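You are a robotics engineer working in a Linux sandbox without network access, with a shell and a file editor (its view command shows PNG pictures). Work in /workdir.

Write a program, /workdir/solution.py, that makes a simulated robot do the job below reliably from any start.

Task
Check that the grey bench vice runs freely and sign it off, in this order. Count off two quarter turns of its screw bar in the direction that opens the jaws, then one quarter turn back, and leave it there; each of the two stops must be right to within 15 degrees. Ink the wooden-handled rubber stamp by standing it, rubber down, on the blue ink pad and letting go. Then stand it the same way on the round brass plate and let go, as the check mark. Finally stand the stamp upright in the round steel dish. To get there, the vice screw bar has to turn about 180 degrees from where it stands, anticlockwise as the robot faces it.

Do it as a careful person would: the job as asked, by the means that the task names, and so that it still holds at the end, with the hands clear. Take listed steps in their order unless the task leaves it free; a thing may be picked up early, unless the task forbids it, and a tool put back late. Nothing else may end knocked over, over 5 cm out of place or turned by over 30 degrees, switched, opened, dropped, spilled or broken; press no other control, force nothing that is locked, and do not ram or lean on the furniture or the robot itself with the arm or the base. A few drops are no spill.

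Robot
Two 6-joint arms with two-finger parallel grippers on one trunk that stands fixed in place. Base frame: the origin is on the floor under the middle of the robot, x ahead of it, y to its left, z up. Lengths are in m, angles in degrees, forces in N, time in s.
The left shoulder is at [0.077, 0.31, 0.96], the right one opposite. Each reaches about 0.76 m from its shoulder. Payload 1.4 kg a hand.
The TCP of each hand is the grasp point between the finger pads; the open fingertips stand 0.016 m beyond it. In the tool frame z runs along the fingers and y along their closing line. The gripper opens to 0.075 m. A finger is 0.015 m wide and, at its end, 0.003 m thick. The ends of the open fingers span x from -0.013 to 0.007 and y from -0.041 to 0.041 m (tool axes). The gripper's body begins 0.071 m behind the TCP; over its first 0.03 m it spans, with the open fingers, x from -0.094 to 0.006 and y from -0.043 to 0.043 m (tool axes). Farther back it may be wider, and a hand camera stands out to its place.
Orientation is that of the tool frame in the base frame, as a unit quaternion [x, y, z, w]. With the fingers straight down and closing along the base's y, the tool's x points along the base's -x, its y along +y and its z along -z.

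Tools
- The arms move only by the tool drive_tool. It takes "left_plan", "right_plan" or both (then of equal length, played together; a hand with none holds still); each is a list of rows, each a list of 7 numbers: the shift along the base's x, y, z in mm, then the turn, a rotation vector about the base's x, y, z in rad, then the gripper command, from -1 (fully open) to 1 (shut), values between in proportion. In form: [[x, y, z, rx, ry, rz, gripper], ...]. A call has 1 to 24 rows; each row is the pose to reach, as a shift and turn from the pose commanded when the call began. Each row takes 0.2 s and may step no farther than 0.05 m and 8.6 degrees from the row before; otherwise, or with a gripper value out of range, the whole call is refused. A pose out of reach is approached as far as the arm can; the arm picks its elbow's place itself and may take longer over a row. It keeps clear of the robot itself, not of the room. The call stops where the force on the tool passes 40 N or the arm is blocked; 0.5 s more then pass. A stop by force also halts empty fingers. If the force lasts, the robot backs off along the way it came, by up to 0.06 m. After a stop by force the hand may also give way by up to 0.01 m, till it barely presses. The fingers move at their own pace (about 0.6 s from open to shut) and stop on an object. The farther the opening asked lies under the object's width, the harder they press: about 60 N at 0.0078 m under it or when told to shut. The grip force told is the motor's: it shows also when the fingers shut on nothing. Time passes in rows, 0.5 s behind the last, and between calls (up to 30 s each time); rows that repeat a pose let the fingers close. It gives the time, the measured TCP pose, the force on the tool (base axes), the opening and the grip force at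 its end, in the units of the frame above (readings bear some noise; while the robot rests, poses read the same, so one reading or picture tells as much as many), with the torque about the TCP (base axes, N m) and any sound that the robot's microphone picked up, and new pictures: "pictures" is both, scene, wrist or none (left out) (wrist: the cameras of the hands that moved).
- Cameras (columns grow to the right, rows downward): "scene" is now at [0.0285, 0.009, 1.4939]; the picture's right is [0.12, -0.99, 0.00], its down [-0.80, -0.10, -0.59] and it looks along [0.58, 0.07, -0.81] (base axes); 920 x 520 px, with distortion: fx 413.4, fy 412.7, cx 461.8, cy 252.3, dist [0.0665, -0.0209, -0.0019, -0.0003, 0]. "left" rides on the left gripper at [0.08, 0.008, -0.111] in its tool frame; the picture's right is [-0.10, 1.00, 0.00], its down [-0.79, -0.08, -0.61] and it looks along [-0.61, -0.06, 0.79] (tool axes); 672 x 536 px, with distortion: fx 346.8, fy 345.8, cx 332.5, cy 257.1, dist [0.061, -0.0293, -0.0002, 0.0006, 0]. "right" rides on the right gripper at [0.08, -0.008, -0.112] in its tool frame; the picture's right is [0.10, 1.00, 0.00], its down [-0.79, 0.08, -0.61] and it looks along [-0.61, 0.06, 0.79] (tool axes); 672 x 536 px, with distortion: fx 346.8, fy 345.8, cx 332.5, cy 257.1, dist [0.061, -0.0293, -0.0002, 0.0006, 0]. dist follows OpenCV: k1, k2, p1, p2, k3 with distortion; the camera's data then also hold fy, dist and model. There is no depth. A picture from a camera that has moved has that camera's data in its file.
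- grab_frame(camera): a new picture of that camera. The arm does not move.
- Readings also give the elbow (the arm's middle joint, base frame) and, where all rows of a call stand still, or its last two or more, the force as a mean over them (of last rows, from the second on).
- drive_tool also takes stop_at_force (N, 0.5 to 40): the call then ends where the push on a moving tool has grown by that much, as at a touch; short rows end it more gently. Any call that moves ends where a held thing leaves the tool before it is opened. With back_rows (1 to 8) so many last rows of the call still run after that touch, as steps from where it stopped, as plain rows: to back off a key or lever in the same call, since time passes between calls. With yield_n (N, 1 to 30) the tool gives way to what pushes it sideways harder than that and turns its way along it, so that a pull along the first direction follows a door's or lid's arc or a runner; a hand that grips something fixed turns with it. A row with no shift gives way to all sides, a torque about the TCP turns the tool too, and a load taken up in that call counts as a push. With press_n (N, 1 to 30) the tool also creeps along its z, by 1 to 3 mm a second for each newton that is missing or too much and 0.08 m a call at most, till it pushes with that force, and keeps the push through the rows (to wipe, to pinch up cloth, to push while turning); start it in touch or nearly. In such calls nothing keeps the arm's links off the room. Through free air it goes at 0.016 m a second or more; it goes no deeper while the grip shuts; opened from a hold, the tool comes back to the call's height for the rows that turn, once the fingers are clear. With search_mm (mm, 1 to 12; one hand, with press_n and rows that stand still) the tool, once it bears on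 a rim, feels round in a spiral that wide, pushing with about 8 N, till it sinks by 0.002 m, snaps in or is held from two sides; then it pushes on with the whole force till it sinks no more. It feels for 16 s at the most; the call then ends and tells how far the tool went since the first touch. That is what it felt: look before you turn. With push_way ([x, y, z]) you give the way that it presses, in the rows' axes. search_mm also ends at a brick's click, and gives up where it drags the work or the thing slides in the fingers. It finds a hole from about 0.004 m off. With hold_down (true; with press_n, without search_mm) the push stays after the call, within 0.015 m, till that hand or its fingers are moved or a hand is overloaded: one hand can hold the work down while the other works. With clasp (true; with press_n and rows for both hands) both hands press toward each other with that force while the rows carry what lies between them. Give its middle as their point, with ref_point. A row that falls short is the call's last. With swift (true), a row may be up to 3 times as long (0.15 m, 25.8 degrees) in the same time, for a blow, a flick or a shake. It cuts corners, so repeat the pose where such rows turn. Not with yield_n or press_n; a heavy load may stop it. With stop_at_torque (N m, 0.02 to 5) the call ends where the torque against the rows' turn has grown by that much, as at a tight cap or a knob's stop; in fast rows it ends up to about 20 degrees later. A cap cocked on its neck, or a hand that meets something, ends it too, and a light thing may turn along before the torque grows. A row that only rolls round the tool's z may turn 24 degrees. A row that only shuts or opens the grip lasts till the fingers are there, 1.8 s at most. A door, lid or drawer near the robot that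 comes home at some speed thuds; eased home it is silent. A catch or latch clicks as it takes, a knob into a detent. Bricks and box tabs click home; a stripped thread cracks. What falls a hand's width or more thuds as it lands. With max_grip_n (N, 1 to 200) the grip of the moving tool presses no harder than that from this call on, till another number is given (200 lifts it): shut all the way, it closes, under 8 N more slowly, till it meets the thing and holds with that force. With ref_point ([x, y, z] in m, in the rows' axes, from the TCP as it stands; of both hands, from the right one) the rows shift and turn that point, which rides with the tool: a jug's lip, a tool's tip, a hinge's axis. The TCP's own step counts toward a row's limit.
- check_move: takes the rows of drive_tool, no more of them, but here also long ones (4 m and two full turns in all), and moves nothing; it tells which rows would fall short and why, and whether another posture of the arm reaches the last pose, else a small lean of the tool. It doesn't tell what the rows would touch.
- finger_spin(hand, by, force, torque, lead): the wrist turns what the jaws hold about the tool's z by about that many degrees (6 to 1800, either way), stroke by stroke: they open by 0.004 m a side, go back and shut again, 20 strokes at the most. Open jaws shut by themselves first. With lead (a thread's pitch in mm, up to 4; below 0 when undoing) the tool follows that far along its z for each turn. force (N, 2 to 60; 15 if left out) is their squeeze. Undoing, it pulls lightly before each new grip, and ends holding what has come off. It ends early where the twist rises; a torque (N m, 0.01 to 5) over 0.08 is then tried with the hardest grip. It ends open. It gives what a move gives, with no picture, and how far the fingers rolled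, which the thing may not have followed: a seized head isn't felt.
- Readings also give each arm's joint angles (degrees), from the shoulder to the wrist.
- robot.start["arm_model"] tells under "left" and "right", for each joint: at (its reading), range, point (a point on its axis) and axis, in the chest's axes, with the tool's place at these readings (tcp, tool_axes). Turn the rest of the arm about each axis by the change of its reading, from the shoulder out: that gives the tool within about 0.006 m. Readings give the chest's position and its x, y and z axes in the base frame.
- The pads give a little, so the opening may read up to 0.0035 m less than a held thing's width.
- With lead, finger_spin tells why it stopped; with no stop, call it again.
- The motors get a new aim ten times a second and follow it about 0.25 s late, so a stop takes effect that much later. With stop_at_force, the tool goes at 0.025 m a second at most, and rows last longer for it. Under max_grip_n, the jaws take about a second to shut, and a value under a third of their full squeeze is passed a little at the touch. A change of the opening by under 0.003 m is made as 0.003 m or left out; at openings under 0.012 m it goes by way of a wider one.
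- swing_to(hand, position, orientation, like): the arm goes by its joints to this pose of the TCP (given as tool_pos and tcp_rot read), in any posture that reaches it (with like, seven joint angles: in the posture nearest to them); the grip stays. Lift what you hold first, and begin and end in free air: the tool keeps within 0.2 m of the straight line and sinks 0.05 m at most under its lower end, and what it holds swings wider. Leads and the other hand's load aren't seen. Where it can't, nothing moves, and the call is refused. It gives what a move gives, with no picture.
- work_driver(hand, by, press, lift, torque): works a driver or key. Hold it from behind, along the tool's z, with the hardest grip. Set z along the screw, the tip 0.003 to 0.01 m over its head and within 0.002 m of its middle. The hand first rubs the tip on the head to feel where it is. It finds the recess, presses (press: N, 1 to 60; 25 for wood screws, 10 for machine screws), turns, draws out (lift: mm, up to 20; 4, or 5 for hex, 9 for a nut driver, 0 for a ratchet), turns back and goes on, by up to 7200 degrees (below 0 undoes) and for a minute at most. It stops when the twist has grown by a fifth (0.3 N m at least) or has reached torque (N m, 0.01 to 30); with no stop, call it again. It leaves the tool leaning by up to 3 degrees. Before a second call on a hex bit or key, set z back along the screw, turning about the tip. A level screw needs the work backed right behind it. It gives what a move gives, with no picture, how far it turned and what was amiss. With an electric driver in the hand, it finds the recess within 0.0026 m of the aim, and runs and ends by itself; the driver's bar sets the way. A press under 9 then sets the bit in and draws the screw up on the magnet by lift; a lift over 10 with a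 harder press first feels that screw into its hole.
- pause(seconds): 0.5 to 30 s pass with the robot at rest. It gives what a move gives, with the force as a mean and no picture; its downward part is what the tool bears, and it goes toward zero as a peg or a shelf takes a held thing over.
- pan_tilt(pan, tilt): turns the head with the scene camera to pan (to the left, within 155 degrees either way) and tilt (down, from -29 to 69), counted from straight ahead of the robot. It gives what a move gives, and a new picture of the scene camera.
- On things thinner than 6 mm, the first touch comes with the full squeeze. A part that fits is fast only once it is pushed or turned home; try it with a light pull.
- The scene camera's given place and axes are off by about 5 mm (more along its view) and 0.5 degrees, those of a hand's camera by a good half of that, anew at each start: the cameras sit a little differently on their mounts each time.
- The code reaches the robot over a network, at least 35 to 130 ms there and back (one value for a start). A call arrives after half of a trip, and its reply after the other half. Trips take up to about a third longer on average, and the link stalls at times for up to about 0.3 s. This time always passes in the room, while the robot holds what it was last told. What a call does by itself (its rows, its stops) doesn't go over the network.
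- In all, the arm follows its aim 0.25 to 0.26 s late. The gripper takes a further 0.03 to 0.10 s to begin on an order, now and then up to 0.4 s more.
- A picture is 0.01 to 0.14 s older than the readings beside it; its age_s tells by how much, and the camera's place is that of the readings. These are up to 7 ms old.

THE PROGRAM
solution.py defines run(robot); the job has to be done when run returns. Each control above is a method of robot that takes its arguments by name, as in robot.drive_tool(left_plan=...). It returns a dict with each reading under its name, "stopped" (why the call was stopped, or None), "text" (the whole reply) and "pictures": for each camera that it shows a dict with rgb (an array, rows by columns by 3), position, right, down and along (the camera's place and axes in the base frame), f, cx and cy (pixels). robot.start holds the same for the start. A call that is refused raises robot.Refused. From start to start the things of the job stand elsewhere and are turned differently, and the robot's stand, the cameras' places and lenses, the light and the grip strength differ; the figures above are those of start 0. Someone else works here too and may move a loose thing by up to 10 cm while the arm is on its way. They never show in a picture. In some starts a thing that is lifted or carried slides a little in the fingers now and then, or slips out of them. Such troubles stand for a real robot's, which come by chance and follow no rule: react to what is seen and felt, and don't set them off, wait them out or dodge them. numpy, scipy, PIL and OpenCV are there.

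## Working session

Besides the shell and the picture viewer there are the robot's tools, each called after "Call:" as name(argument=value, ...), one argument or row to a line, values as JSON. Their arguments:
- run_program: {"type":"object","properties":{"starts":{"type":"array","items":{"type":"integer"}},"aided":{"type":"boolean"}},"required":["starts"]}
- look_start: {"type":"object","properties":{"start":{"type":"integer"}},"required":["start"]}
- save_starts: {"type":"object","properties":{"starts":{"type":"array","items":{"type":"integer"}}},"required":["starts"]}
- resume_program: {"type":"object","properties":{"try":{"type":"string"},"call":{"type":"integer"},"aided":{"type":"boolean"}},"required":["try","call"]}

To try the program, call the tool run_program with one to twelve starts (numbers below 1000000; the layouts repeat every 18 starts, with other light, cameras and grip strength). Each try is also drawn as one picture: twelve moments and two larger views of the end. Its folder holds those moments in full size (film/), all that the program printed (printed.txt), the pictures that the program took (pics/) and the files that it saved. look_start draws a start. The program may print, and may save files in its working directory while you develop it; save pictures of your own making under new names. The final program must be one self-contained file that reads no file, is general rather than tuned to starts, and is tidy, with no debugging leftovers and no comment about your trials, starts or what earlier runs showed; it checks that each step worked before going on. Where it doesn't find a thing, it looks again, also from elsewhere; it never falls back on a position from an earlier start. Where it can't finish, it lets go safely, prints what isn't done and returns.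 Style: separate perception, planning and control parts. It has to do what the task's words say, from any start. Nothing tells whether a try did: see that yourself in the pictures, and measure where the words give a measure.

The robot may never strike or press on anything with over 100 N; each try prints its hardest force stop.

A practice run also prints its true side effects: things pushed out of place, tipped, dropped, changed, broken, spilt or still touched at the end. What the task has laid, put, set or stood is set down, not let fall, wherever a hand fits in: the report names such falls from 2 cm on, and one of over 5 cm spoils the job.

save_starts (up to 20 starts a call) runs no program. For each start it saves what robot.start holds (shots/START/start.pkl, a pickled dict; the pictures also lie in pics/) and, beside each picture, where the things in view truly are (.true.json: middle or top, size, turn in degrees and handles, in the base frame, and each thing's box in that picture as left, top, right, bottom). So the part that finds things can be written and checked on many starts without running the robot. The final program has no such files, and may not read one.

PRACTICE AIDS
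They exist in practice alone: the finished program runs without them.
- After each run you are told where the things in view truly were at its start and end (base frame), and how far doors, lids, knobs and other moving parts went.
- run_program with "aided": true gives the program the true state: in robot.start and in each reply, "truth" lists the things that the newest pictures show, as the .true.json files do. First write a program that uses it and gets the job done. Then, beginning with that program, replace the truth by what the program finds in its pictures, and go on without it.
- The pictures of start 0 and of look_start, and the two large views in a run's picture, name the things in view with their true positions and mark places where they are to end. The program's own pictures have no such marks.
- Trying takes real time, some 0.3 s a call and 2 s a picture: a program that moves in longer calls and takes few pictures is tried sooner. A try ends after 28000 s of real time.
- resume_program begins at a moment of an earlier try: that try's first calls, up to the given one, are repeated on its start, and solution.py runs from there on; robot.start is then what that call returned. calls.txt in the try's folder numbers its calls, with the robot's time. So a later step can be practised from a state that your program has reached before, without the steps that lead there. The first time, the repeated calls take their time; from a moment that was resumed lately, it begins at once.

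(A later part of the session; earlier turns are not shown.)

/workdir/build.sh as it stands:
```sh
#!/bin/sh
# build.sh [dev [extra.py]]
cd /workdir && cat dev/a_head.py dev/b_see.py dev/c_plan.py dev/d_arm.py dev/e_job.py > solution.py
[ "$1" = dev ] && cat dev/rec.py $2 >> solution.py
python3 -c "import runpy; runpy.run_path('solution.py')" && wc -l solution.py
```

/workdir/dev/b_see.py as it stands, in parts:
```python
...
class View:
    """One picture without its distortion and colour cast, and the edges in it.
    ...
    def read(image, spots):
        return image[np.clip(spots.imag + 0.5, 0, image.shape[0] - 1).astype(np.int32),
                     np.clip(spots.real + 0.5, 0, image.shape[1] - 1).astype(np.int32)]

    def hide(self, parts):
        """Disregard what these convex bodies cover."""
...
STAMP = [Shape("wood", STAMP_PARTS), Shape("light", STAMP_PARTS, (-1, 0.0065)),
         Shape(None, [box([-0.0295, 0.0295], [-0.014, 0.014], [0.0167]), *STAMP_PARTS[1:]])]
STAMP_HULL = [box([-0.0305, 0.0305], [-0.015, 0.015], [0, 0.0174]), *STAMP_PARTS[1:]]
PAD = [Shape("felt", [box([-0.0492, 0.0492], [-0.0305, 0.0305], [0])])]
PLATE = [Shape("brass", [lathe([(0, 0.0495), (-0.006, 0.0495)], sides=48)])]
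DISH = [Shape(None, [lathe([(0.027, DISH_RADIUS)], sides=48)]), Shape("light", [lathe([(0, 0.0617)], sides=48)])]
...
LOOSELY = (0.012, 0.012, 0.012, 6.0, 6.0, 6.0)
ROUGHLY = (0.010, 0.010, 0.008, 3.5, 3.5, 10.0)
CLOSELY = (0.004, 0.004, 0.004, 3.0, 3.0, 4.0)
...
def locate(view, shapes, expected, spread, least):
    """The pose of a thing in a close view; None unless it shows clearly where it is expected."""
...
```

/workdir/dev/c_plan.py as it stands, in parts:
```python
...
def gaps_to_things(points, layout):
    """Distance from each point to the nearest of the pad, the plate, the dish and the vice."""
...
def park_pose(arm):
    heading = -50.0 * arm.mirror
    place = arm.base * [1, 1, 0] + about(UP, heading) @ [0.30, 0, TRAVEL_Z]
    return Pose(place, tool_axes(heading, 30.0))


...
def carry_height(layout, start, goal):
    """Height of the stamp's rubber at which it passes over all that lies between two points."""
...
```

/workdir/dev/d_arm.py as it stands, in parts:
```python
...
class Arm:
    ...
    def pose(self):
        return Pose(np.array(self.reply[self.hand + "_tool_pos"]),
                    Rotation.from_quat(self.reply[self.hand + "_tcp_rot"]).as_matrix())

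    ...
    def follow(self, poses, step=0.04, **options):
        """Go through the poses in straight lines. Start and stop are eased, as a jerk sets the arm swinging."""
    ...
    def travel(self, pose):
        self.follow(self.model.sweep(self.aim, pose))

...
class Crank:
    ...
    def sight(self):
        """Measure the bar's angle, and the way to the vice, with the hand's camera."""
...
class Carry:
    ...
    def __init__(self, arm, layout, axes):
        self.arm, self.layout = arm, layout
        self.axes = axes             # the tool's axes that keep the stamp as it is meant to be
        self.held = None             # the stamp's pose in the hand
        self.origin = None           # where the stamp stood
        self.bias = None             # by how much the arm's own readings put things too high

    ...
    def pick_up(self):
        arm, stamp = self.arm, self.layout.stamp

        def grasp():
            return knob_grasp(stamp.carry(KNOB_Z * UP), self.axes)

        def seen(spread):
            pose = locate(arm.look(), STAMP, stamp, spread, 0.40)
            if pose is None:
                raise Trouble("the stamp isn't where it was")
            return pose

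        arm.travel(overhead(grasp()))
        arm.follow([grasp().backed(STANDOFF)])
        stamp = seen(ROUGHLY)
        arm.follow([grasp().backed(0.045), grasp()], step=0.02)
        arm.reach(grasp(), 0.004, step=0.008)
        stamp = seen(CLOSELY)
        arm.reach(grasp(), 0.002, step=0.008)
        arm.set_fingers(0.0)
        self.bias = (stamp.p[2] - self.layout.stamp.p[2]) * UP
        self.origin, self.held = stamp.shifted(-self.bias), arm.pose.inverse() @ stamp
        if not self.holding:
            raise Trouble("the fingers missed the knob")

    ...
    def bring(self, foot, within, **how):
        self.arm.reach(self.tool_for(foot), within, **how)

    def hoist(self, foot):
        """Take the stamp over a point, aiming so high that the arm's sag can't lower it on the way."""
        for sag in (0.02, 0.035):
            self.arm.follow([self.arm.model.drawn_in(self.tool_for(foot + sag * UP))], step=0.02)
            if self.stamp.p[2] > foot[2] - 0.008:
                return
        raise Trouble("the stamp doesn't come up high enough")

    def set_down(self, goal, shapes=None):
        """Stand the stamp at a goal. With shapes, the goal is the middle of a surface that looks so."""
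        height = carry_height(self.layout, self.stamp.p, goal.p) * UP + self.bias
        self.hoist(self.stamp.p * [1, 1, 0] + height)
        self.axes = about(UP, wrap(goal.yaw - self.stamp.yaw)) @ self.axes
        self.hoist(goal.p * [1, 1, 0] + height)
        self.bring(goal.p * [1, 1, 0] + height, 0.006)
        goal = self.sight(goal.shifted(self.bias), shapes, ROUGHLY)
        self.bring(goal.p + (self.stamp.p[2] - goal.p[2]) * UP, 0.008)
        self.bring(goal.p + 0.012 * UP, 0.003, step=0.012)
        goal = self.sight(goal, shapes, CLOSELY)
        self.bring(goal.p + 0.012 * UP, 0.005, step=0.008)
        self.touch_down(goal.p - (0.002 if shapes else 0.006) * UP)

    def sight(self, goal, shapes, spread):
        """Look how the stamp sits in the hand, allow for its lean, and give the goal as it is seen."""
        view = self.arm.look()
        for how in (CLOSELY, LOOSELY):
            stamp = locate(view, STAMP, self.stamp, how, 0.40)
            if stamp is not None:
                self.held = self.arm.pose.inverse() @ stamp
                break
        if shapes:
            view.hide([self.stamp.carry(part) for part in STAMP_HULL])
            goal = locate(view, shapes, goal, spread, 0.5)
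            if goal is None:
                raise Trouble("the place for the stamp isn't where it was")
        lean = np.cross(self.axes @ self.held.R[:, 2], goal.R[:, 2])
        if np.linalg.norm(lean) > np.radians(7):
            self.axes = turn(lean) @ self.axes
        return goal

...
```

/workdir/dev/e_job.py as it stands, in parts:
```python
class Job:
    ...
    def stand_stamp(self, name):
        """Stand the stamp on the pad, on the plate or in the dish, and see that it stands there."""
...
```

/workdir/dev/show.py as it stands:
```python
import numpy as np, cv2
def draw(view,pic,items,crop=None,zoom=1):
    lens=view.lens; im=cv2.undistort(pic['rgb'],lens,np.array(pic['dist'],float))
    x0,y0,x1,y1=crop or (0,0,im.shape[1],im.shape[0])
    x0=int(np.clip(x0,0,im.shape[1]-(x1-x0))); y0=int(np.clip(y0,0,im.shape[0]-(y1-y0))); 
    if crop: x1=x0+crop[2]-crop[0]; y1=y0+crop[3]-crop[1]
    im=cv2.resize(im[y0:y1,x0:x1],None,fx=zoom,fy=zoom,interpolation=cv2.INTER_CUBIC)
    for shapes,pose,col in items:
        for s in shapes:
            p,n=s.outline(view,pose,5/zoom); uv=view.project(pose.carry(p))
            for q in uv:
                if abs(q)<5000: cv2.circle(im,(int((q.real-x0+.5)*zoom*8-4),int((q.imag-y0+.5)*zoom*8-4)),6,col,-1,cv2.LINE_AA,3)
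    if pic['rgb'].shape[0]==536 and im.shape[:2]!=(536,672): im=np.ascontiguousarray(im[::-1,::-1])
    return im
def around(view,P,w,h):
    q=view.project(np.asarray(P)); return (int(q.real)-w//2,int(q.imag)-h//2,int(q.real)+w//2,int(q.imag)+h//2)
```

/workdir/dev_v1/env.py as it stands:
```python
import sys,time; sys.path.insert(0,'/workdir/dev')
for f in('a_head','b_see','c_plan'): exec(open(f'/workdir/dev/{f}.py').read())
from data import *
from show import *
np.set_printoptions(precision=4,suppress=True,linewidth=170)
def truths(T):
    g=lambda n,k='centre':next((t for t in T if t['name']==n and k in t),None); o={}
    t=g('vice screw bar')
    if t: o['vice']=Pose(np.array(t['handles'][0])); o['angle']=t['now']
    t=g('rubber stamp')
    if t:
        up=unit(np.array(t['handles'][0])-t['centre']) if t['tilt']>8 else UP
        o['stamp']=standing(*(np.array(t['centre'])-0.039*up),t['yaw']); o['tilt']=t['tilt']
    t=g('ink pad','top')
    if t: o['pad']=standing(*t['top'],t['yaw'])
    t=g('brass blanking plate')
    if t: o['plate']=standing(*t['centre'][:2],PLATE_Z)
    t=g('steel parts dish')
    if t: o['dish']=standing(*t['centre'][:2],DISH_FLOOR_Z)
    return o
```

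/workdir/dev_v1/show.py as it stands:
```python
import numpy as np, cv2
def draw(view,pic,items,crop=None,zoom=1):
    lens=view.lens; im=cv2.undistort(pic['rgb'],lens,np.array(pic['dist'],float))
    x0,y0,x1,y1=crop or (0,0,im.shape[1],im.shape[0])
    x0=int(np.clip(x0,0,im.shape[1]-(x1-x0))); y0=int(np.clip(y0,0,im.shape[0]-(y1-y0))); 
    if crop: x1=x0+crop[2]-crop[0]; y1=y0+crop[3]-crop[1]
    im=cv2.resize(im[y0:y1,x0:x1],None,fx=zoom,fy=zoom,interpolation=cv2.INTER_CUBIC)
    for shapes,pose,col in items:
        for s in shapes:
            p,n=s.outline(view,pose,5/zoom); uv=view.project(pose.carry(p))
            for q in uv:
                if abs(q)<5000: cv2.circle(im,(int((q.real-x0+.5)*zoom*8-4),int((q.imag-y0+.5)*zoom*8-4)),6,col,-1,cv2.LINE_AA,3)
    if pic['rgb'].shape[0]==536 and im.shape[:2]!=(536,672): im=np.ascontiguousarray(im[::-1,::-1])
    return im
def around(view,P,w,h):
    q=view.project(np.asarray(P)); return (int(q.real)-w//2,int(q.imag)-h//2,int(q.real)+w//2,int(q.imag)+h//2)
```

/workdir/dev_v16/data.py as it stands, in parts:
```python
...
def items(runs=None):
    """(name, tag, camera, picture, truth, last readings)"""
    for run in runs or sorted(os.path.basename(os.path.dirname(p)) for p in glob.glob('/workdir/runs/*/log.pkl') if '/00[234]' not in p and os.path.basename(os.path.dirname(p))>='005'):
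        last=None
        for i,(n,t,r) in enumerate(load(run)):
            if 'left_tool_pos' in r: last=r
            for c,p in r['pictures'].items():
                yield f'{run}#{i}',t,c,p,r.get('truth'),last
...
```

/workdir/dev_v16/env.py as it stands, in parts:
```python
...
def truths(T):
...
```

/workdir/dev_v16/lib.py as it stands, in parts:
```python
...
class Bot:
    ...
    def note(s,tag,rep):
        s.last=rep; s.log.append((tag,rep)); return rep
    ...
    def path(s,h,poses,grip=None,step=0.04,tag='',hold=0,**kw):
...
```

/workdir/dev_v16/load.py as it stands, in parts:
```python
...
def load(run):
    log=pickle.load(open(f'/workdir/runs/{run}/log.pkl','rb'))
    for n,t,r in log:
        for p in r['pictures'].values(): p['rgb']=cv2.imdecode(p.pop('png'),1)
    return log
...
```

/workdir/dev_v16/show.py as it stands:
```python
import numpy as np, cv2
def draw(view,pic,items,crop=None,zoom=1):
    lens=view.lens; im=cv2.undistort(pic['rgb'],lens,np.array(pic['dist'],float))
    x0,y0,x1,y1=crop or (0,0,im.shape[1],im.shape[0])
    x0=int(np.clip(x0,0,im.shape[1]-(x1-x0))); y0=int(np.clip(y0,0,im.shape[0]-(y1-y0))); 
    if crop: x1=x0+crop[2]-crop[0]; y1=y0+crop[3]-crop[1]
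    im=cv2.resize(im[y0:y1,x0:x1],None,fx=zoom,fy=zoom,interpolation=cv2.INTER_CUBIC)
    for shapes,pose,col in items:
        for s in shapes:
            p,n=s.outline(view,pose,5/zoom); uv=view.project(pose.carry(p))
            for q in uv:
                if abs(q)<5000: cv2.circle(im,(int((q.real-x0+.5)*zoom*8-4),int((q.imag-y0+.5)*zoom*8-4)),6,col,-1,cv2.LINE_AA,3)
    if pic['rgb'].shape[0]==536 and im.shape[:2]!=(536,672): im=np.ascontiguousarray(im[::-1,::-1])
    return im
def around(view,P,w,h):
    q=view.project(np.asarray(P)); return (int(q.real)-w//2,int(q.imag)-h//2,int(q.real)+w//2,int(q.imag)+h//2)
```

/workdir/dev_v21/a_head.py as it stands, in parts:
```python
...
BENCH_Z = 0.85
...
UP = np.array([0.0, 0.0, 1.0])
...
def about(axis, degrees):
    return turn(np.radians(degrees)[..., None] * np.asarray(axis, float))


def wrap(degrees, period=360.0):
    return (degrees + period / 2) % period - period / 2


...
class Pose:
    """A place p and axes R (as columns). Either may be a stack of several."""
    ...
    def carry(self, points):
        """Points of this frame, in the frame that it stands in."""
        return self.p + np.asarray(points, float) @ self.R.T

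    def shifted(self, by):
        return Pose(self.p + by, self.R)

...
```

```bash
cd /workdir && cat > dev/t63.py <<'P'
exec(open('/workdir/dev/env.py').read())
SH=dict(pad=PAD,plate=PLATE,dish=DISH); R=[]
for k,d in enumerate(sorted(sum((glob.glob(f'/workdir/runs/{a}*') for a in('015','016','017','021','029','030')),[]))):
    if k%2!=int(sys.argv[1]): continue
    run=os.path.basename(d); log=load(run); F=pickle.load(open(d+'/finds.pkl','rb')); G={}
    for f in F: G.setdefault((f[0],f[1]),[]).append(f)
    for (i,kind),fs in G.items():
        if kind not in SH or fs[0][7]!=CLOSELY: continue
        v=View(next(iter(log[i][2]['pictures'].values()))); s=G[i,'stamp'][-1]; v.hide([Pose(s[4],s[5]).carry(q) for q in STAMP_HULL]); out=[]
        for spread in (CLOSELY,ROUGHLY):
            sc=[]; real=find_near
            def find_near(*a):
                m=real(*a); sc.append(m); return m
            locate(v,SH[kind],Pose(fs[0][2],fs[0][3]),spread,0.0); find_near=real; m=sc[-1]
            T=truths(log[i][2]['truth']) if log[i][2].get('truth') else {}
            if kind in T and 'stamp' in T:
                e=(m.pose.p-s[4])-(T[kind].p-T['stamp'].p); out+=[m.score,1000*np.hypot(*e[:2]),1000*e[2]]
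            else: out+=[m.score,np.nan,np.nan]
        R.append((f'{run[1:3]}_{run[9:]}#{i}',kind,*out))
pickle.dump(R,open(f'/tmp/h{sys.argv[1]}.pkl','wb'))
P
export OMP_NUM_THREADS=1; python3 dev/t63.py 0 & python3 dev/t63.py 1; wait; python3 - <<'P'
import pickle,numpy as np
R=pickle.load(open('/tmp/h0.pkl','rb'))+pickle.load(open('/tmp/h1.pkl','rb'))
for k in('pad','plate','dish'):
    X=[r for r in R if r[1]==k]; A=np.array([r[2:] for r in X]); q=lambda c,p:np.nanpercentile(A[:,c],p).round(2)
    print(k,len(X),np.isfinite(A[:,1]).sum())
    for o,n in((0,'close'),(3,'rough')): print('  ',n,'score',q(o,[0,5,50]),'xy',q(o+1,[50,90,100]),'z',q(o+2,[0,10,50,90,100]))
    print('  ',' '.join(f'{r[0]}:{r[2]:.2f}/{r[3]:.0f}>{r[5]:.2f}/{r[6]:.0f}' for r in X if abs(r[2]-r[5])>.04 or abs(r[3]-r[6])>2.5))
P
```

```text
pad 57 25
   close score [0.56 0.67 0.88] xy [ 2.31  6.3  17.  ] z [-1.17 -1.01 -0.06  1.65  8.51]
   rough score [0.75 0.8  0.88] xy [1.39 4.   5.13] z [-1.3  -1.08 -0.2   1.11  1.93]
   15_108#47:0.69/4>0.79/3 30_23#51:0.63/15>0.86/1 15_111#51:0.56/5>0.75/1 16_203#74:0.68/nan>0.87/nan 29_23#75:0.58/17>0.85/2
plate 56 24
   close score [0.73 0.78 0.84] xy [1.02 2.36 3.03] z [-1.18 -0.72 -0.25  0.26  0.94]
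   rough score [0.77 0.78 0.84] xy [1.18 3.41 4.68] z [-1.25 -0.85 -0.27  0.33  0.91]
   30_23#78:0.76/3>0.81/5 16_131#111:0.73/nan>0.81/nan 30_41#74:0.79/1>0.81/4
dish 56 24
   close score [0.7  0.72 0.78] xy [1.44 2.09 2.62] z [-0.01  0.06  0.7   1.46  2.37]
   rough score [0.69 0.72 0.78] xy [1.43 2.07 2.66] z [-0.05  0.04  0.68  1.45  2.38]
   
```

```bash
cd /workdir && python3 - <<'P'
s=open('dev/d_arm.py').read()
s=s.replace("self.bias = None             # by how much the arm's own readings put things too high","self.bias = None             # from where the head camera puts things to where the arm's readings do")
s=s.replace("self.bias = (stamp.p[2] - self.layout.stamp.p[2]) * UP","self.bias = np.clip(stamp.p - self.layout.stamp.p, -0.03, 0.03)")
a=s.index('        height = carry_height('); b=s.index('        self.bring(goal.p + (self.stamp.p[2]')
s=s[:a]+'''        height = (carry_height(self.layout, self.stamp.p - self.bias, goal.p) + self.bias[2]) * UP
        goal = goal.shifted(self.bias)
        self.hoist(self.stamp.p * [1, 1, 0] + height)
        self.axes = about(UP, wrap(goal.yaw - self.stamp.yaw)) @ self.axes
        self.hoist(goal.p * [1, 1, 0] + height)
        self.bring(goal.p * [1, 1, 0] + height, 0.006)
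        goal = self.sight(goal, shapes)
'''+s[b:]
s=s.replace("goal = self.sight(goal, shapes, CLOSELY)","goal = self.sight(goal, shapes)").replace("def sight(self, goal, shapes, spread):","def sight(self, goal, shapes):").replace("goal = locate(view, shapes, goal, spread, 0.5)","goal = locate(view, shapes, goal, ROUGHLY, 0.55)")
s=s.replace('''        for how in (CLOSELY, LOOSELY):
            stamp = locate(view, STAMP, self.stamp, how, 0.40)''','''        for spread in (CLOSELY, LOOSELY):
            stamp = locate(view, STAMP, self.stamp, spread, 0.40)''')
s=s.replace("locate(view, shapes, goal, ROUGHLY, 0.55)","locate(view, shapes, goal, ROUGHLY, 0.5)")
open('dev/d_arm.py','w').write(s)
P
cat > dev/x_moved.py <<'P'

# harness: no vice work; once per step the plan is made on a stale place of the stamp or of the target
def real_run(robot):
    job = Job(robot); rng = np.random.default_rng(int(robot.start['pictures']['scene']['rgb'].sum()))
    for arm in job.arms.values():
        arm.follow([arm.aim.shifted(0.10 * UP)]); arm.travel(park_pose(arm.model))
    job.survey(survey_vice, 'vice')
    state = {}
    real = Job.survey
    def survey(j, find, *needed):
        L = real(j, find, *needed); k = state.pop('what', None)
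        if k:
            for _ in range(200):
                r = rng.uniform(0.02, 0.1); by = r * about(UP, rng.uniform(0, 360))[:, 0]; q = getattr(L, k); q = Pose(q.p + by, about(UP, rng.uniform(-30, 30)) @ q.R)
                others = replace(L, **{k: None}); need = dict(stamp=0.035, pad=0.07, plate=0.05, dish=0.075)[k]
                if q.p[0] > L.vice.p[0] + 0.065 + need and q.p[0] < L.vice.p[0] + 0.3 and gaps_to_things(q.p * [1, 1, 0] + BENCH_Z * UP, others) > need - 0.03 and (k == 'stamp' or np.linalg.norm(q.p - L.stamp.p) > need + 0.04): break
            else: return L
            note(f'  STALE {k} by {(1000 * by[:2]).round()}'); print(f'stale {k} by {(1000 * by[:2]).round()}')
            j.layout = replace(L, **{k: q})
        return j.layout
    Job.survey = survey
    for name in ('pad', 'plate', 'dish'):
        state['what'] = 'stamp' if name == 'pad' else name
        if name == 'pad' and rng.random() < 0.35: state['what'] = 'pad'
        try: job.stand_stamp(name)
        except Trouble as t: print('STOPPED', name, t); return
    print('done')
P
./build.sh dev dev/x_moved.py
```

```text
1244 solution.py
```

Call:
run_program(
  starts=[0,1,3,4,6,7,9,23],
  aided=true,
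)

```text
start 0: the program ran to its end; ended at 300 s after 134 calls; force stops 0; side effects: none; picture: runs/031_start0/film.png
truly, at the start (base frame, m): vice screw bar middle [0.375, 0.26, 0.896], turned to 0.0 degrees (shut 0.0, open 200.0); rubber stamp middle [0.65, -0.152, 0.889], turned 17.0 degrees; ink pad top [0.553, 0.05, 0.864], turned -89.0 degrees; brass blanking plate middle [0.532, -0.162, 0.854], turned -84.0 degrees; steel parts dish middle [0.573, -0.347, 0.871], turned 150.0 degrees; vice jaw middle [0.45, 0.26, 0.92], slid to 0.0 (shut 0.0, open 0.08); pipe stub middle [0.765, -0.29, 0.913], turned -90.0 degrees; pipe stub middle [0.765, -0.33, 0.913], turned -105.0 degrees; pipe stand middle [0.765, -0.35, 0.867], turned -90.0 degrees; pipe stub middle [0.765, -0.37, 0.913], turned -120.0 degrees; pipe stub middle [0.765, -0.41, 0.913], turned -135.0 degrees; ink pad middle [0.589, 0.051, 0.858], turned -89.0 degrees; stop end middle [0.763, -0.503, 0.873], turned -90.0 degrees; blue test piece middle [0.8, -0.16, 0.921], turned -50.0 degrees; stop end middle [0.766, -0.541, 0.873], turned -50.0 degrees
truly, at the end (base frame, m): vice screw bar middle [0.375, 0.26, 0.896], turned to 0.0 degrees (shut 0.0, open 200.0); rubber stamp middle [0.571, -0.347, 0.903], turned 46.0 degrees; ink pad top [0.553, 0.05, 0.864], turned -89.0 degrees; brass blanking plate middle [0.532, -0.162, 0.854], turned -84.0 degrees; steel parts dish middle [0.573, -0.347, 0.871], turned 150.0 degrees; vice jaw middle [0.45, 0.26, 0.92], slid to 0.0 (shut 0.0, open 0.08)
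truly, parts that move: vice screw bar turns from 0 (shut) to 200 (open) degrees: 0 at the start, 0 to 0 on the way, 0 at the end; vice jaw slides from 0 (shut) to 80 (open) mm: 0 at the start, 0 to 0 on the way, 0 at the end; kitchen scale tare button slides from 0 (shut) to 2 (open) mm: -0 at the start, -0 to -0 on the way, -0 at the end; crimper power switch turns from 0 (shut) to 60 (open) degrees: 0 at the start, 0 to 0 on the way, 0 at the end
stale pad by [ 37. -50.]
Looking again: the place for the stamp isn't where it was.
stale plate by [ 68. -64.]
Looking again: the place for the stamp isn't where it was.
stale dish by [35. -9.]
done

start 1: the program ran to its end; ended at 287 s after 132 calls; force stops 0; side effects: none; picture: runs/031_start1/film.png
truly, at the start (base frame, m): vice screw bar middle [0.325, 0.16, 0.896], turned to 0.0 degrees (shut 0.0, open 200.0); rubber stamp middle [0.621, -0.193, 0.889], turned 84.0 degrees; ink pad top [0.547, 0.006, 0.864], turned 110.0 degrees; brass blanking plate middle [0.48, -0.168, 0.854], turned -161.0 degrees; steel parts dish middle [0.471, -0.353, 0.871], turned 65.0 degrees; vice jaw middle [0.4, 0.16, 0.92], slid to 0.0 (shut 0.0, open 0.08); ink pad middle [0.513, -0.007, 0.858], turned 110.0 degrees; kitchen scale tare button middle [0.704, 0.075, 0.869], slid to -0.0 (shut 0.0, open 0.002); pipe stub middle [0.715, -0.39, 0.913], turned -90.0 degrees; kitchen scale middle [0.79, 0.13, 0.859], turned -90.0 degrees; pipe stub middle [0.715, -0.43, 0.913], turned -105.0 degrees; pipe stand middle [0.715, -0.45, 0.867], turned -90.0 degrees; pipe stub middle [0.715, -0.47, 0.913], turned -120.0 degrees; blue test piece middle [0.75, -0.26, 0.921], turned -50.0 degrees
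truly, at the end (base frame, m): vice screw bar middle [0.325, 0.16, 0.896], turned to 0.0 degrees (shut 0.0, open 200.0); rubber stamp middle [0.477, -0.356, 0.903], turned 74.0 degrees; ink pad top [0.547, 0.006, 0.864], turned 110.0 degrees; brass blanking plate middle [0.48, -0.168, 0.854], turned -161.0 degrees; steel parts dish middle [0.471, -0.353, 0.871], turned 65.0 degrees; vice jaw middle [0.4, 0.16, 0.92], slid to 0.0 (shut 0.0, open 0.08)
truly, parts that move: vice screw bar turns from 0 (shut) to 200 (open) degrees: 0 at the start, 0 to 0 on the way, 0 at the end; vice jaw slides from 0 (shut) to 80 (open) mm: 0 at the start, 0 to 0 on the way, 0 at the end; kitchen scale tare button slides from 0 (shut) to 2 (open) mm: -0 at the start, -0 to -0 on the way, -0 at the end
stale pad by [10. 23.]
stale plate by [-16. -19.]
stale dish by [ 29. -81.]
Looking again: the place for the stamp isn't where it was.
done

start 3: the program ran to its end; ended at 358 s after 165 calls; force stops 0; side effects: none; picture: runs/031_start3/film.png
truly, at the start (base frame, m): vice screw bar middle [0.325, 0.16, 0.896], turned to 0.0 degrees (shut 0.0, open 200.0); rubber stamp middle [0.608, -0.16, 0.889], turned -152.0 degrees; ink pad top [0.485, 0.011, 0.864], turned -81.0 degrees; brass blanking plate middle [0.486, -0.157, 0.854], turned -117.0 degrees; steel parts dish middle [0.489, -0.361, 0.871], turned 110.0 degrees; vice jaw middle [0.4, 0.16, 0.92], slid to 0.0 (shut 0.0, open 0.08); ink pad middle [0.521, 0.017, 0.858], turned -81.0 degrees; kitchen scale tare button middle [0.704, 0.075, 0.869], slid to -0.0 (shut 0.0, open 0.002); pipe stub middle [0.715, -0.39, 0.913], turned -90.0 degrees; kitchen scale middle [0.79, 0.13, 0.859],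 turned -90.0 degrees; pipe stub middle [0.715, -0.43, 0.913], turned -105.0 degrees; pipe stand middle [0.715, -0.45, 0.867], turned -90.0 degrees; pipe stub middle [0.715, -0.47, 0.913], turned -120.0 degrees; blue test piece middle [0.75, -0.26, 0.921], turned -50.0 degrees
truly, at the end (base frame, m): vice screw bar middle [0.325, 0.16, 0.896], turned to 0.0 degrees (shut 0.0, open 200.0); rubber stamp middle [0.487, -0.362, 0.903], turned -161.0 degrees; ink pad top [0.485, 0.011, 0.864], turned -81.0 degrees; brass blanking plate middle [0.486, -0.157, 0.854], turned -117.0 degrees; steel parts dish middle [0.489, -0.361, 0.871], turned 110.0 degrees; vice jaw middle [0.4, 0.16, 0.92], slid to 0.0 (shut 0.0, open 0.08)
truly, parts that move: vice screw bar turns from 0 (shut) to 200 (open) degrees: 0 at the start, 0 to 0 on the way, 0 at the end; vice jaw slides from 0 (shut) to 80 (open) mm: 0 at the start, 0 to 0 on the way, 0 at the end; kitchen scale tare button slides from 0 (shut) to 2 (open) mm: -0 at the start, -0 to -0 on the way, -0 at the end; crimper power switch turns from 0 (shut) to 60 (open) degrees: 0 at the start, 0 to 0 on the way, 0 at the end
stale pad by [ 42. -38.]
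Looking again: the place for the stamp isn't where it was.
stale plate by [ 39. -12.]
Looking again: the place for the stamp isn't where it was.
stale dish by [77. 29.]
Looking again: the place for the stamp isn't where it was.
done

start 4: the program ran to its end; ended at 336 s after 155 calls; force stops 0; side effects: none; picture: runs/031_start4/film.png
truly, at the start (base frame, m): vice screw bar middle [0.375, 0.21, 0.896], turned to 0.0 degrees (shut 0.0, open 200.0); rubber stamp middle [0.656, -0.2, 0.889], turned -32.0 degrees; ink pad top [0.536, -0.006, 0.864], turned -47.0 degrees; brass blanking plate middle [0.532, -0.138, 0.854], turned -91.0 degrees; steel parts dish middle [0.612, -0.404, 0.871], turned -167.0 degrees; vice jaw middle [0.45, 0.21, 0.92], slid to 0.0 (shut 0.0, open 0.08); ink pad middle [0.563, 0.019, 0.858], turned -47.0 degrees; pipe stub middle [0.765, -0.34, 0.913], turned -90.0 degrees; pipe stub middle [0.765, -0.38, 0.913], turned -105.0 degrees; pipe stand middle [0.765, -0.4, 0.867], turned -90.0 degrees; pipe stub middle [0.765, -0.42, 0.913], turned -120.0 degrees; pipe stub middle [0.765, -0.46, 0.913], turned -135.0 degrees; blue test piece middle [0.8, -0.21, 0.921], turned -50.0 degrees; steel tray middle [0.8, -0.15, 0.862], turned -92.0 degrees; red test piece middle [0.8, -0.15, 0.921], turned -70.0 degrees; stop end middle [0.763, -0.553, 0.873], turned -90.0 degrees
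truly, at the end (base frame, m): vice screw bar middle [0.375, 0.21, 0.896], turned to 0.0 degrees (shut 0.0, open 200.0); rubber stamp middle [0.614, -0.406, 0.903], turned -112.0 degrees; ink pad top [0.536, -0.006, 0.864], turned -47.0 degrees; brass blanking plate middle [0.532, -0.138, 0.854], turned -91.0 degrees; steel parts dish middle [0.612, -0.404, 0.871], turned -167.0 degrees; vice jaw middle [0.45, 0.21, 0.92], slid to 0.0 (shut 0.0, open 0.08)
truly, parts that move: vice screw bar turns from 0 (shut) to 200 (open) degrees: 0 at the start, 0 to 0 on the way, 0 at the end; vice jaw slides from 0 (shut) to 80 (open) mm: 0 at the start, 0 to 0 on the way, 0 at the end; kitchen scale tare button slides from 0 (shut) to 2 (open) mm: -0 at the start, -0 to -0 on the way, -0 at the end; crimper power switch turns from 0 (shut) to 60 (open) degrees: 0 at the start, 0 to 0 on the way, 0 at the end
stale pad by [65. 40.]
Looking again: the place for the stamp isn't where it was.
stale plate by [ 89. -20.]
Looking again: the place for the stamp isn't where it was.
stale dish by [-58. -49.]
Looking again: the place for the stamp isn't where it was.
done

start 6: the program ran to its end; ended at 307 s after 138 calls; force stops 0; side effects: none; picture: runs/031_start6/film.png
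truly, at the start (base frame, m): vice screw bar middle [0.375, 0.21, 0.896], turned to 0.0 degrees (shut 0.0, open 200.0); rubber stamp middle [0.671, -0.166, 0.889], turned 61.0 degrees; ink pad top [0.521, 0.02, 0.864], turned -89.0 degrees; brass blanking plate middle [0.556, -0.125, 0.854], turned 0.0 degrees; steel parts dish middle [0.624, -0.394, 0.871], turned -151.0 degrees; vice jaw middle [0.45, 0.21, 0.92], slid to 0.0 (shut 0.0, open 0.08); ink pad middle [0.557, 0.021, 0.858], turned -89.0 degrees; pipe stub middle [0.765, -0.34, 0.913], turned -90.0 degrees; pipe stub middle [0.765, -0.38, 0.913], turned -105.0 degrees; pipe stand middle [0.765, -0.4, 0.867], turned -90.0 degrees; pipe stub middle [0.765, -0.42, 0.913], turned -120.0 degrees; pipe stub middle [0.765, -0.46, 0.913], turned -135.0 degrees; blue test piece middle [0.8, -0.21, 0.921], turned -50.0 degrees; steel tray middle [0.8, -0.15, 0.862], turned -92.0 degrees; red test piece middle [0.8, -0.15, 0.921], turned -70.0 degrees; stop end middle [0.763, -0.553, 0.873], turned -90.0 degrees
truly, at the end (base frame, m): vice screw bar middle [0.375, 0.21, 0.896], turned to 0.0 degrees (shut 0.0, open 200.0); rubber stamp middle [0.625, -0.394, 0.903], turned 100.0 degrees; ink pad top [0.521, 0.02, 0.864], turned -89.0 degrees; brass blanking plate middle [0.556, -0.125, 0.854], turned 0.0 degrees; steel parts dish middle [0.624, -0.394, 0.871], turned -151.0 degrees; vice jaw middle [0.45, 0.21, 0.92], slid to 0.0 (shut 0.0, open 0.08)
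truly, parts that move: vice screw bar turns from 0 (shut) to 200 (open) degrees: 0 at the start, 0 to 0 on the way, 0 at the end; vice jaw slides from 0 (shut) to 80 (open) mm: 0 at the start, 0 to 0 on the way, 0 at the end; kitchen scale tare button slides from 0 (shut) to 2 (open) mm: -0 at the start, -0 to -0 on the way, -0 at the end; crimper power switch turns from 0 (shut) to 60 (open) degrees: 0 at the start, 0 to 0 on the way, 0 at the end
stale stamp by [-38. -14.]
stale plate by [-19. -57.]
Looking again: the place for the stamp isn't where it was.
stale dish by [-19. -40.]
Looking again: the place for the stamp isn't where it was.
done

start 7: the program ran to its end; ended at 309 s after 141 calls; force stops 0; side effects: none; picture: runs/031_start7/film.png
truly, at the start (base frame, m): vice screw bar middle [0.325, 0.21, 0.896], turned to 0.0 degrees (shut 0.0, open 200.0); rubber stamp middle [0.619, -0.079, 0.889], turned 149.0 degrees; ink pad top [0.431, 0.001, 0.864], turned -94.0 degrees; brass blanking plate middle [0.5, -0.141, 0.854], turned -16.0 degrees; steel parts dish middle [0.528, -0.32, 0.871], turned 39.0 degrees; vice jaw middle [0.4, 0.21, 0.92], slid to 0.0 (shut 0.0, open 0.08); ink pad middle [0.467, -0.002, 0.858], turned -94.0 degrees; pipe stub middle [0.715, -0.34, 0.913], turned -90.0 degrees; pipe stub middle [0.715, -0.38, 0.913], turned -105.0 degrees; pipe stand middle [0.715, -0.4, 0.867], turned -90.0 degrees; pipe stub middle [0.715, -0.42, 0.913], turned -120.0 degrees; pipe stub middle [0.715, -0.46, 0.913], turned -135.0 degrees; blue test piece middle [0.75, -0.21, 0.921], turned -50.0 degrees; steel tray middle [0.75, -0.15, 0.862], turned -92.0 degrees; red test piece middle [0.75, -0.15, 0.921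], turned -70.0 degrees; stop end middle [0.713, -0.553, 0.873], turned -90.0 degrees
truly, at the end (base frame, m): vice screw bar middle [0.325, 0.21, 0.896], turned to 0.0 degrees (shut 0.0, open 200.0); rubber stamp middle [0.525, -0.321, 0.903], turned 68.0 degrees; ink pad top [0.431, 0.001, 0.864], turned -94.0 degrees; brass blanking plate middle [0.5, -0.141, 0.854], turned -16.0 degrees; steel parts dish middle [0.528, -0.32, 0.871], turned 39.0 degrees; vice jaw middle [0.4, 0.21, 0.92], slid to 0.0 (shut 0.0, open 0.08)
truly, parts that move: vice screw bar turns from 0 (shut) to 200 (open) degrees: 0 at the start, 0 to 0 on the way, 0 at the end; vice jaw slides from 0 (shut) to 80 (open) mm: 0 at the start, 0 to 0 on the way, 0 at the end; kitchen scale tare button slides from 0 (shut) to 2 (open) mm: -0 at the start, -0 to -0 on the way, -0 at the end
stale stamp by [-54.  21.]
Looking again: the stamp isn't where it was.
stale plate by [-56. -75.]
Looking again: the place for the stamp isn't where it was.
stale dish by [-49.  51.]
Looking again: the place for the stamp isn't where it was.
done

start 9: the program ran to its end; ended at 233 s after 106 calls; force stops 0; side effects: none; picture: runs/031_start9/film.png
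truly, at the start (base frame, m): vice screw bar middle [0.325, 0.16, 0.896], turned to 0.0 degrees (shut 0.0, open 200.0); rubber stamp middle [0.548, -0.207, 0.889], turned -140.0 degrees; ink pad top [0.506, -0.03, 0.864], turned 65.0 degrees; brass blanking plate middle [0.439, -0.197, 0.854], turned 73.0 degrees; steel parts dish middle [0.497, -0.379, 0.871], turned 7.0 degrees; vice jaw middle [0.4, 0.16, 0.92], slid to 0.0 (shut 0.0, open 0.08); ink pad middle [0.473, -0.015, 0.858], turned 65.0 degrees; pipe stub middle [0.715, -0.39, 0.913], turned -90.0 degrees; pipe stub middle [0.715, -0.43, 0.913], turned -105.0 degrees; pipe stand middle [0.715, -0.45, 0.867], turned -90.0 degrees; blue test piece middle [0.75, -0.26, 0.921], turned -50.0 degrees; pipe stub middle [0.715, -0.47, 0.913], turned -120.0 degrees; steel tray middle [0.75, -0.2, 0.862], turned -92.0 degrees; red test piece middle [0.75, -0.2, 0.921], turned -70.0 degrees; pipe stub middle [0.715, -0.51, 0.913], turned -135.0 degrees; kitchen scale tare button middle [0.704, 0.075, 0.869], slid to -0.0 (shut 0.0, open 0.002)
truly, at the end (base frame, m): vice screw bar middle [0.325, 0.16, 0.896], turned to 0.0 degrees (shut 0.0, open 200.0); rubber stamp middle [0.5, -0.38, 0.903], turned -146.0 degrees; ink pad top [0.506, -0.03, 0.864], turned 65.0 degrees; brass blanking plate middle [0.439, -0.197, 0.854], turned 73.0 degrees; steel parts dish middle [0.497, -0.379, 0.871], turned 8.0 degrees; vice jaw middle [0.4, 0.16, 0.92], slid to 0.0 (shut 0.0, open 0.08)
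truly, parts that move: vice screw bar turns from 0 (shut) to 200 (open) degrees: 0 at the start, 0 to 0 on the way, 0 at the end; vice jaw slides from 0 (shut) to 80 (open) mm: 0 at the start, 0 to 0 on the way, 0 at the end; kitchen scale tare button slides from 0 (shut) to 2 (open) mm: -0 at the start, -0 to -0 on the way, -0 at the end
stale stamp by [-16. -41.]
Looking again: the stamp isn't where it was.
stale plate by [17. 12.]
stale dish by [-19.  38.]
Looking again: the place for the stamp isn't where it was.
done

start 23: the program ran to its end; ended at 334 s after 143 calls; force stops 0; side effects: none; picture: runs/031_start23/film.png
truly, at the start (base frame, m): vice screw bar middle [0.425, 0.31, 0.896], turned to 0.0 degrees (shut 0.0, open 200.0); rubber stamp middle [0.699, -0.118, 0.889], turned 160.0 degrees; ink pad top [0.662, 0.1, 0.864], turned -2.0 degrees; brass blanking plate middle [0.575, -0.025, 0.854], turned 81.0 degrees; steel parts dish middle [0.544, -0.272, 0.871], turned -90.0 degrees; vice jaw middle [0.5, 0.31, 0.92], slid to 0.0 (shut 0.0, open 0.08); pipe stand middle [0.815, -0.3, 0.867], turned -90.0 degrees; pipe stub middle [0.815, -0.32, 0.913], turned -120.0 degrees; pipe stub middle [0.815, -0.28, 0.913], turned -105.0 degrees; pipe stub middle [0.815, -0.36, 0.913], turned -135.0 degrees; pipe stub middle [0.815, -0.24, 0.913], turned -90.0 degrees; stop end middle [0.813, -0.453, 0.873], turned -90.0 degrees
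truly, at the end (base frame, m): vice screw bar middle [0.425, 0.31, 0.896], turned to 0.0 degrees (shut 0.0, open 200.0); rubber stamp middle [0.548, -0.273, 0.903], turned 128.0 degrees; ink pad top [0.662, 0.1, 0.864], turned -2.0 degrees; brass blanking plate middle [0.575, -0.025, 0.854], turned 81.0 degrees; steel parts dish middle [0.544, -0.272, 0.871], turned -90.0 degrees; vice jaw middle [0.5, 0.31, 0.92], slid to 0.0 (shut 0.0, open 0.08)
truly, parts that move: vice screw bar turns from 0 (shut) to 200 (open) degrees: 0 at the start, 0 to 0 on the way, 0 at the end; vice jaw slides from 0 (shut) to 80 (open) mm: 0 at the start, 0 to 0 on the way, 0 at the end; kitchen scale tare button slides from 0 (shut) to 2 (open) mm: -0 at the start, -0 to -0 on the way, -0 at the end; crimper power switch turns from 0 (shut) to 60 (open) degrees: 0 at the start, 0 to 0 on the way, 0 at the end
stale stamp by [-40. -31.]
Looking again: the stamp isn't where it was.
stale plate by [ 18. -27.]
stale dish by [ 58. -24.]
Looking again: the place for the stamp isn't where it was.
done
```

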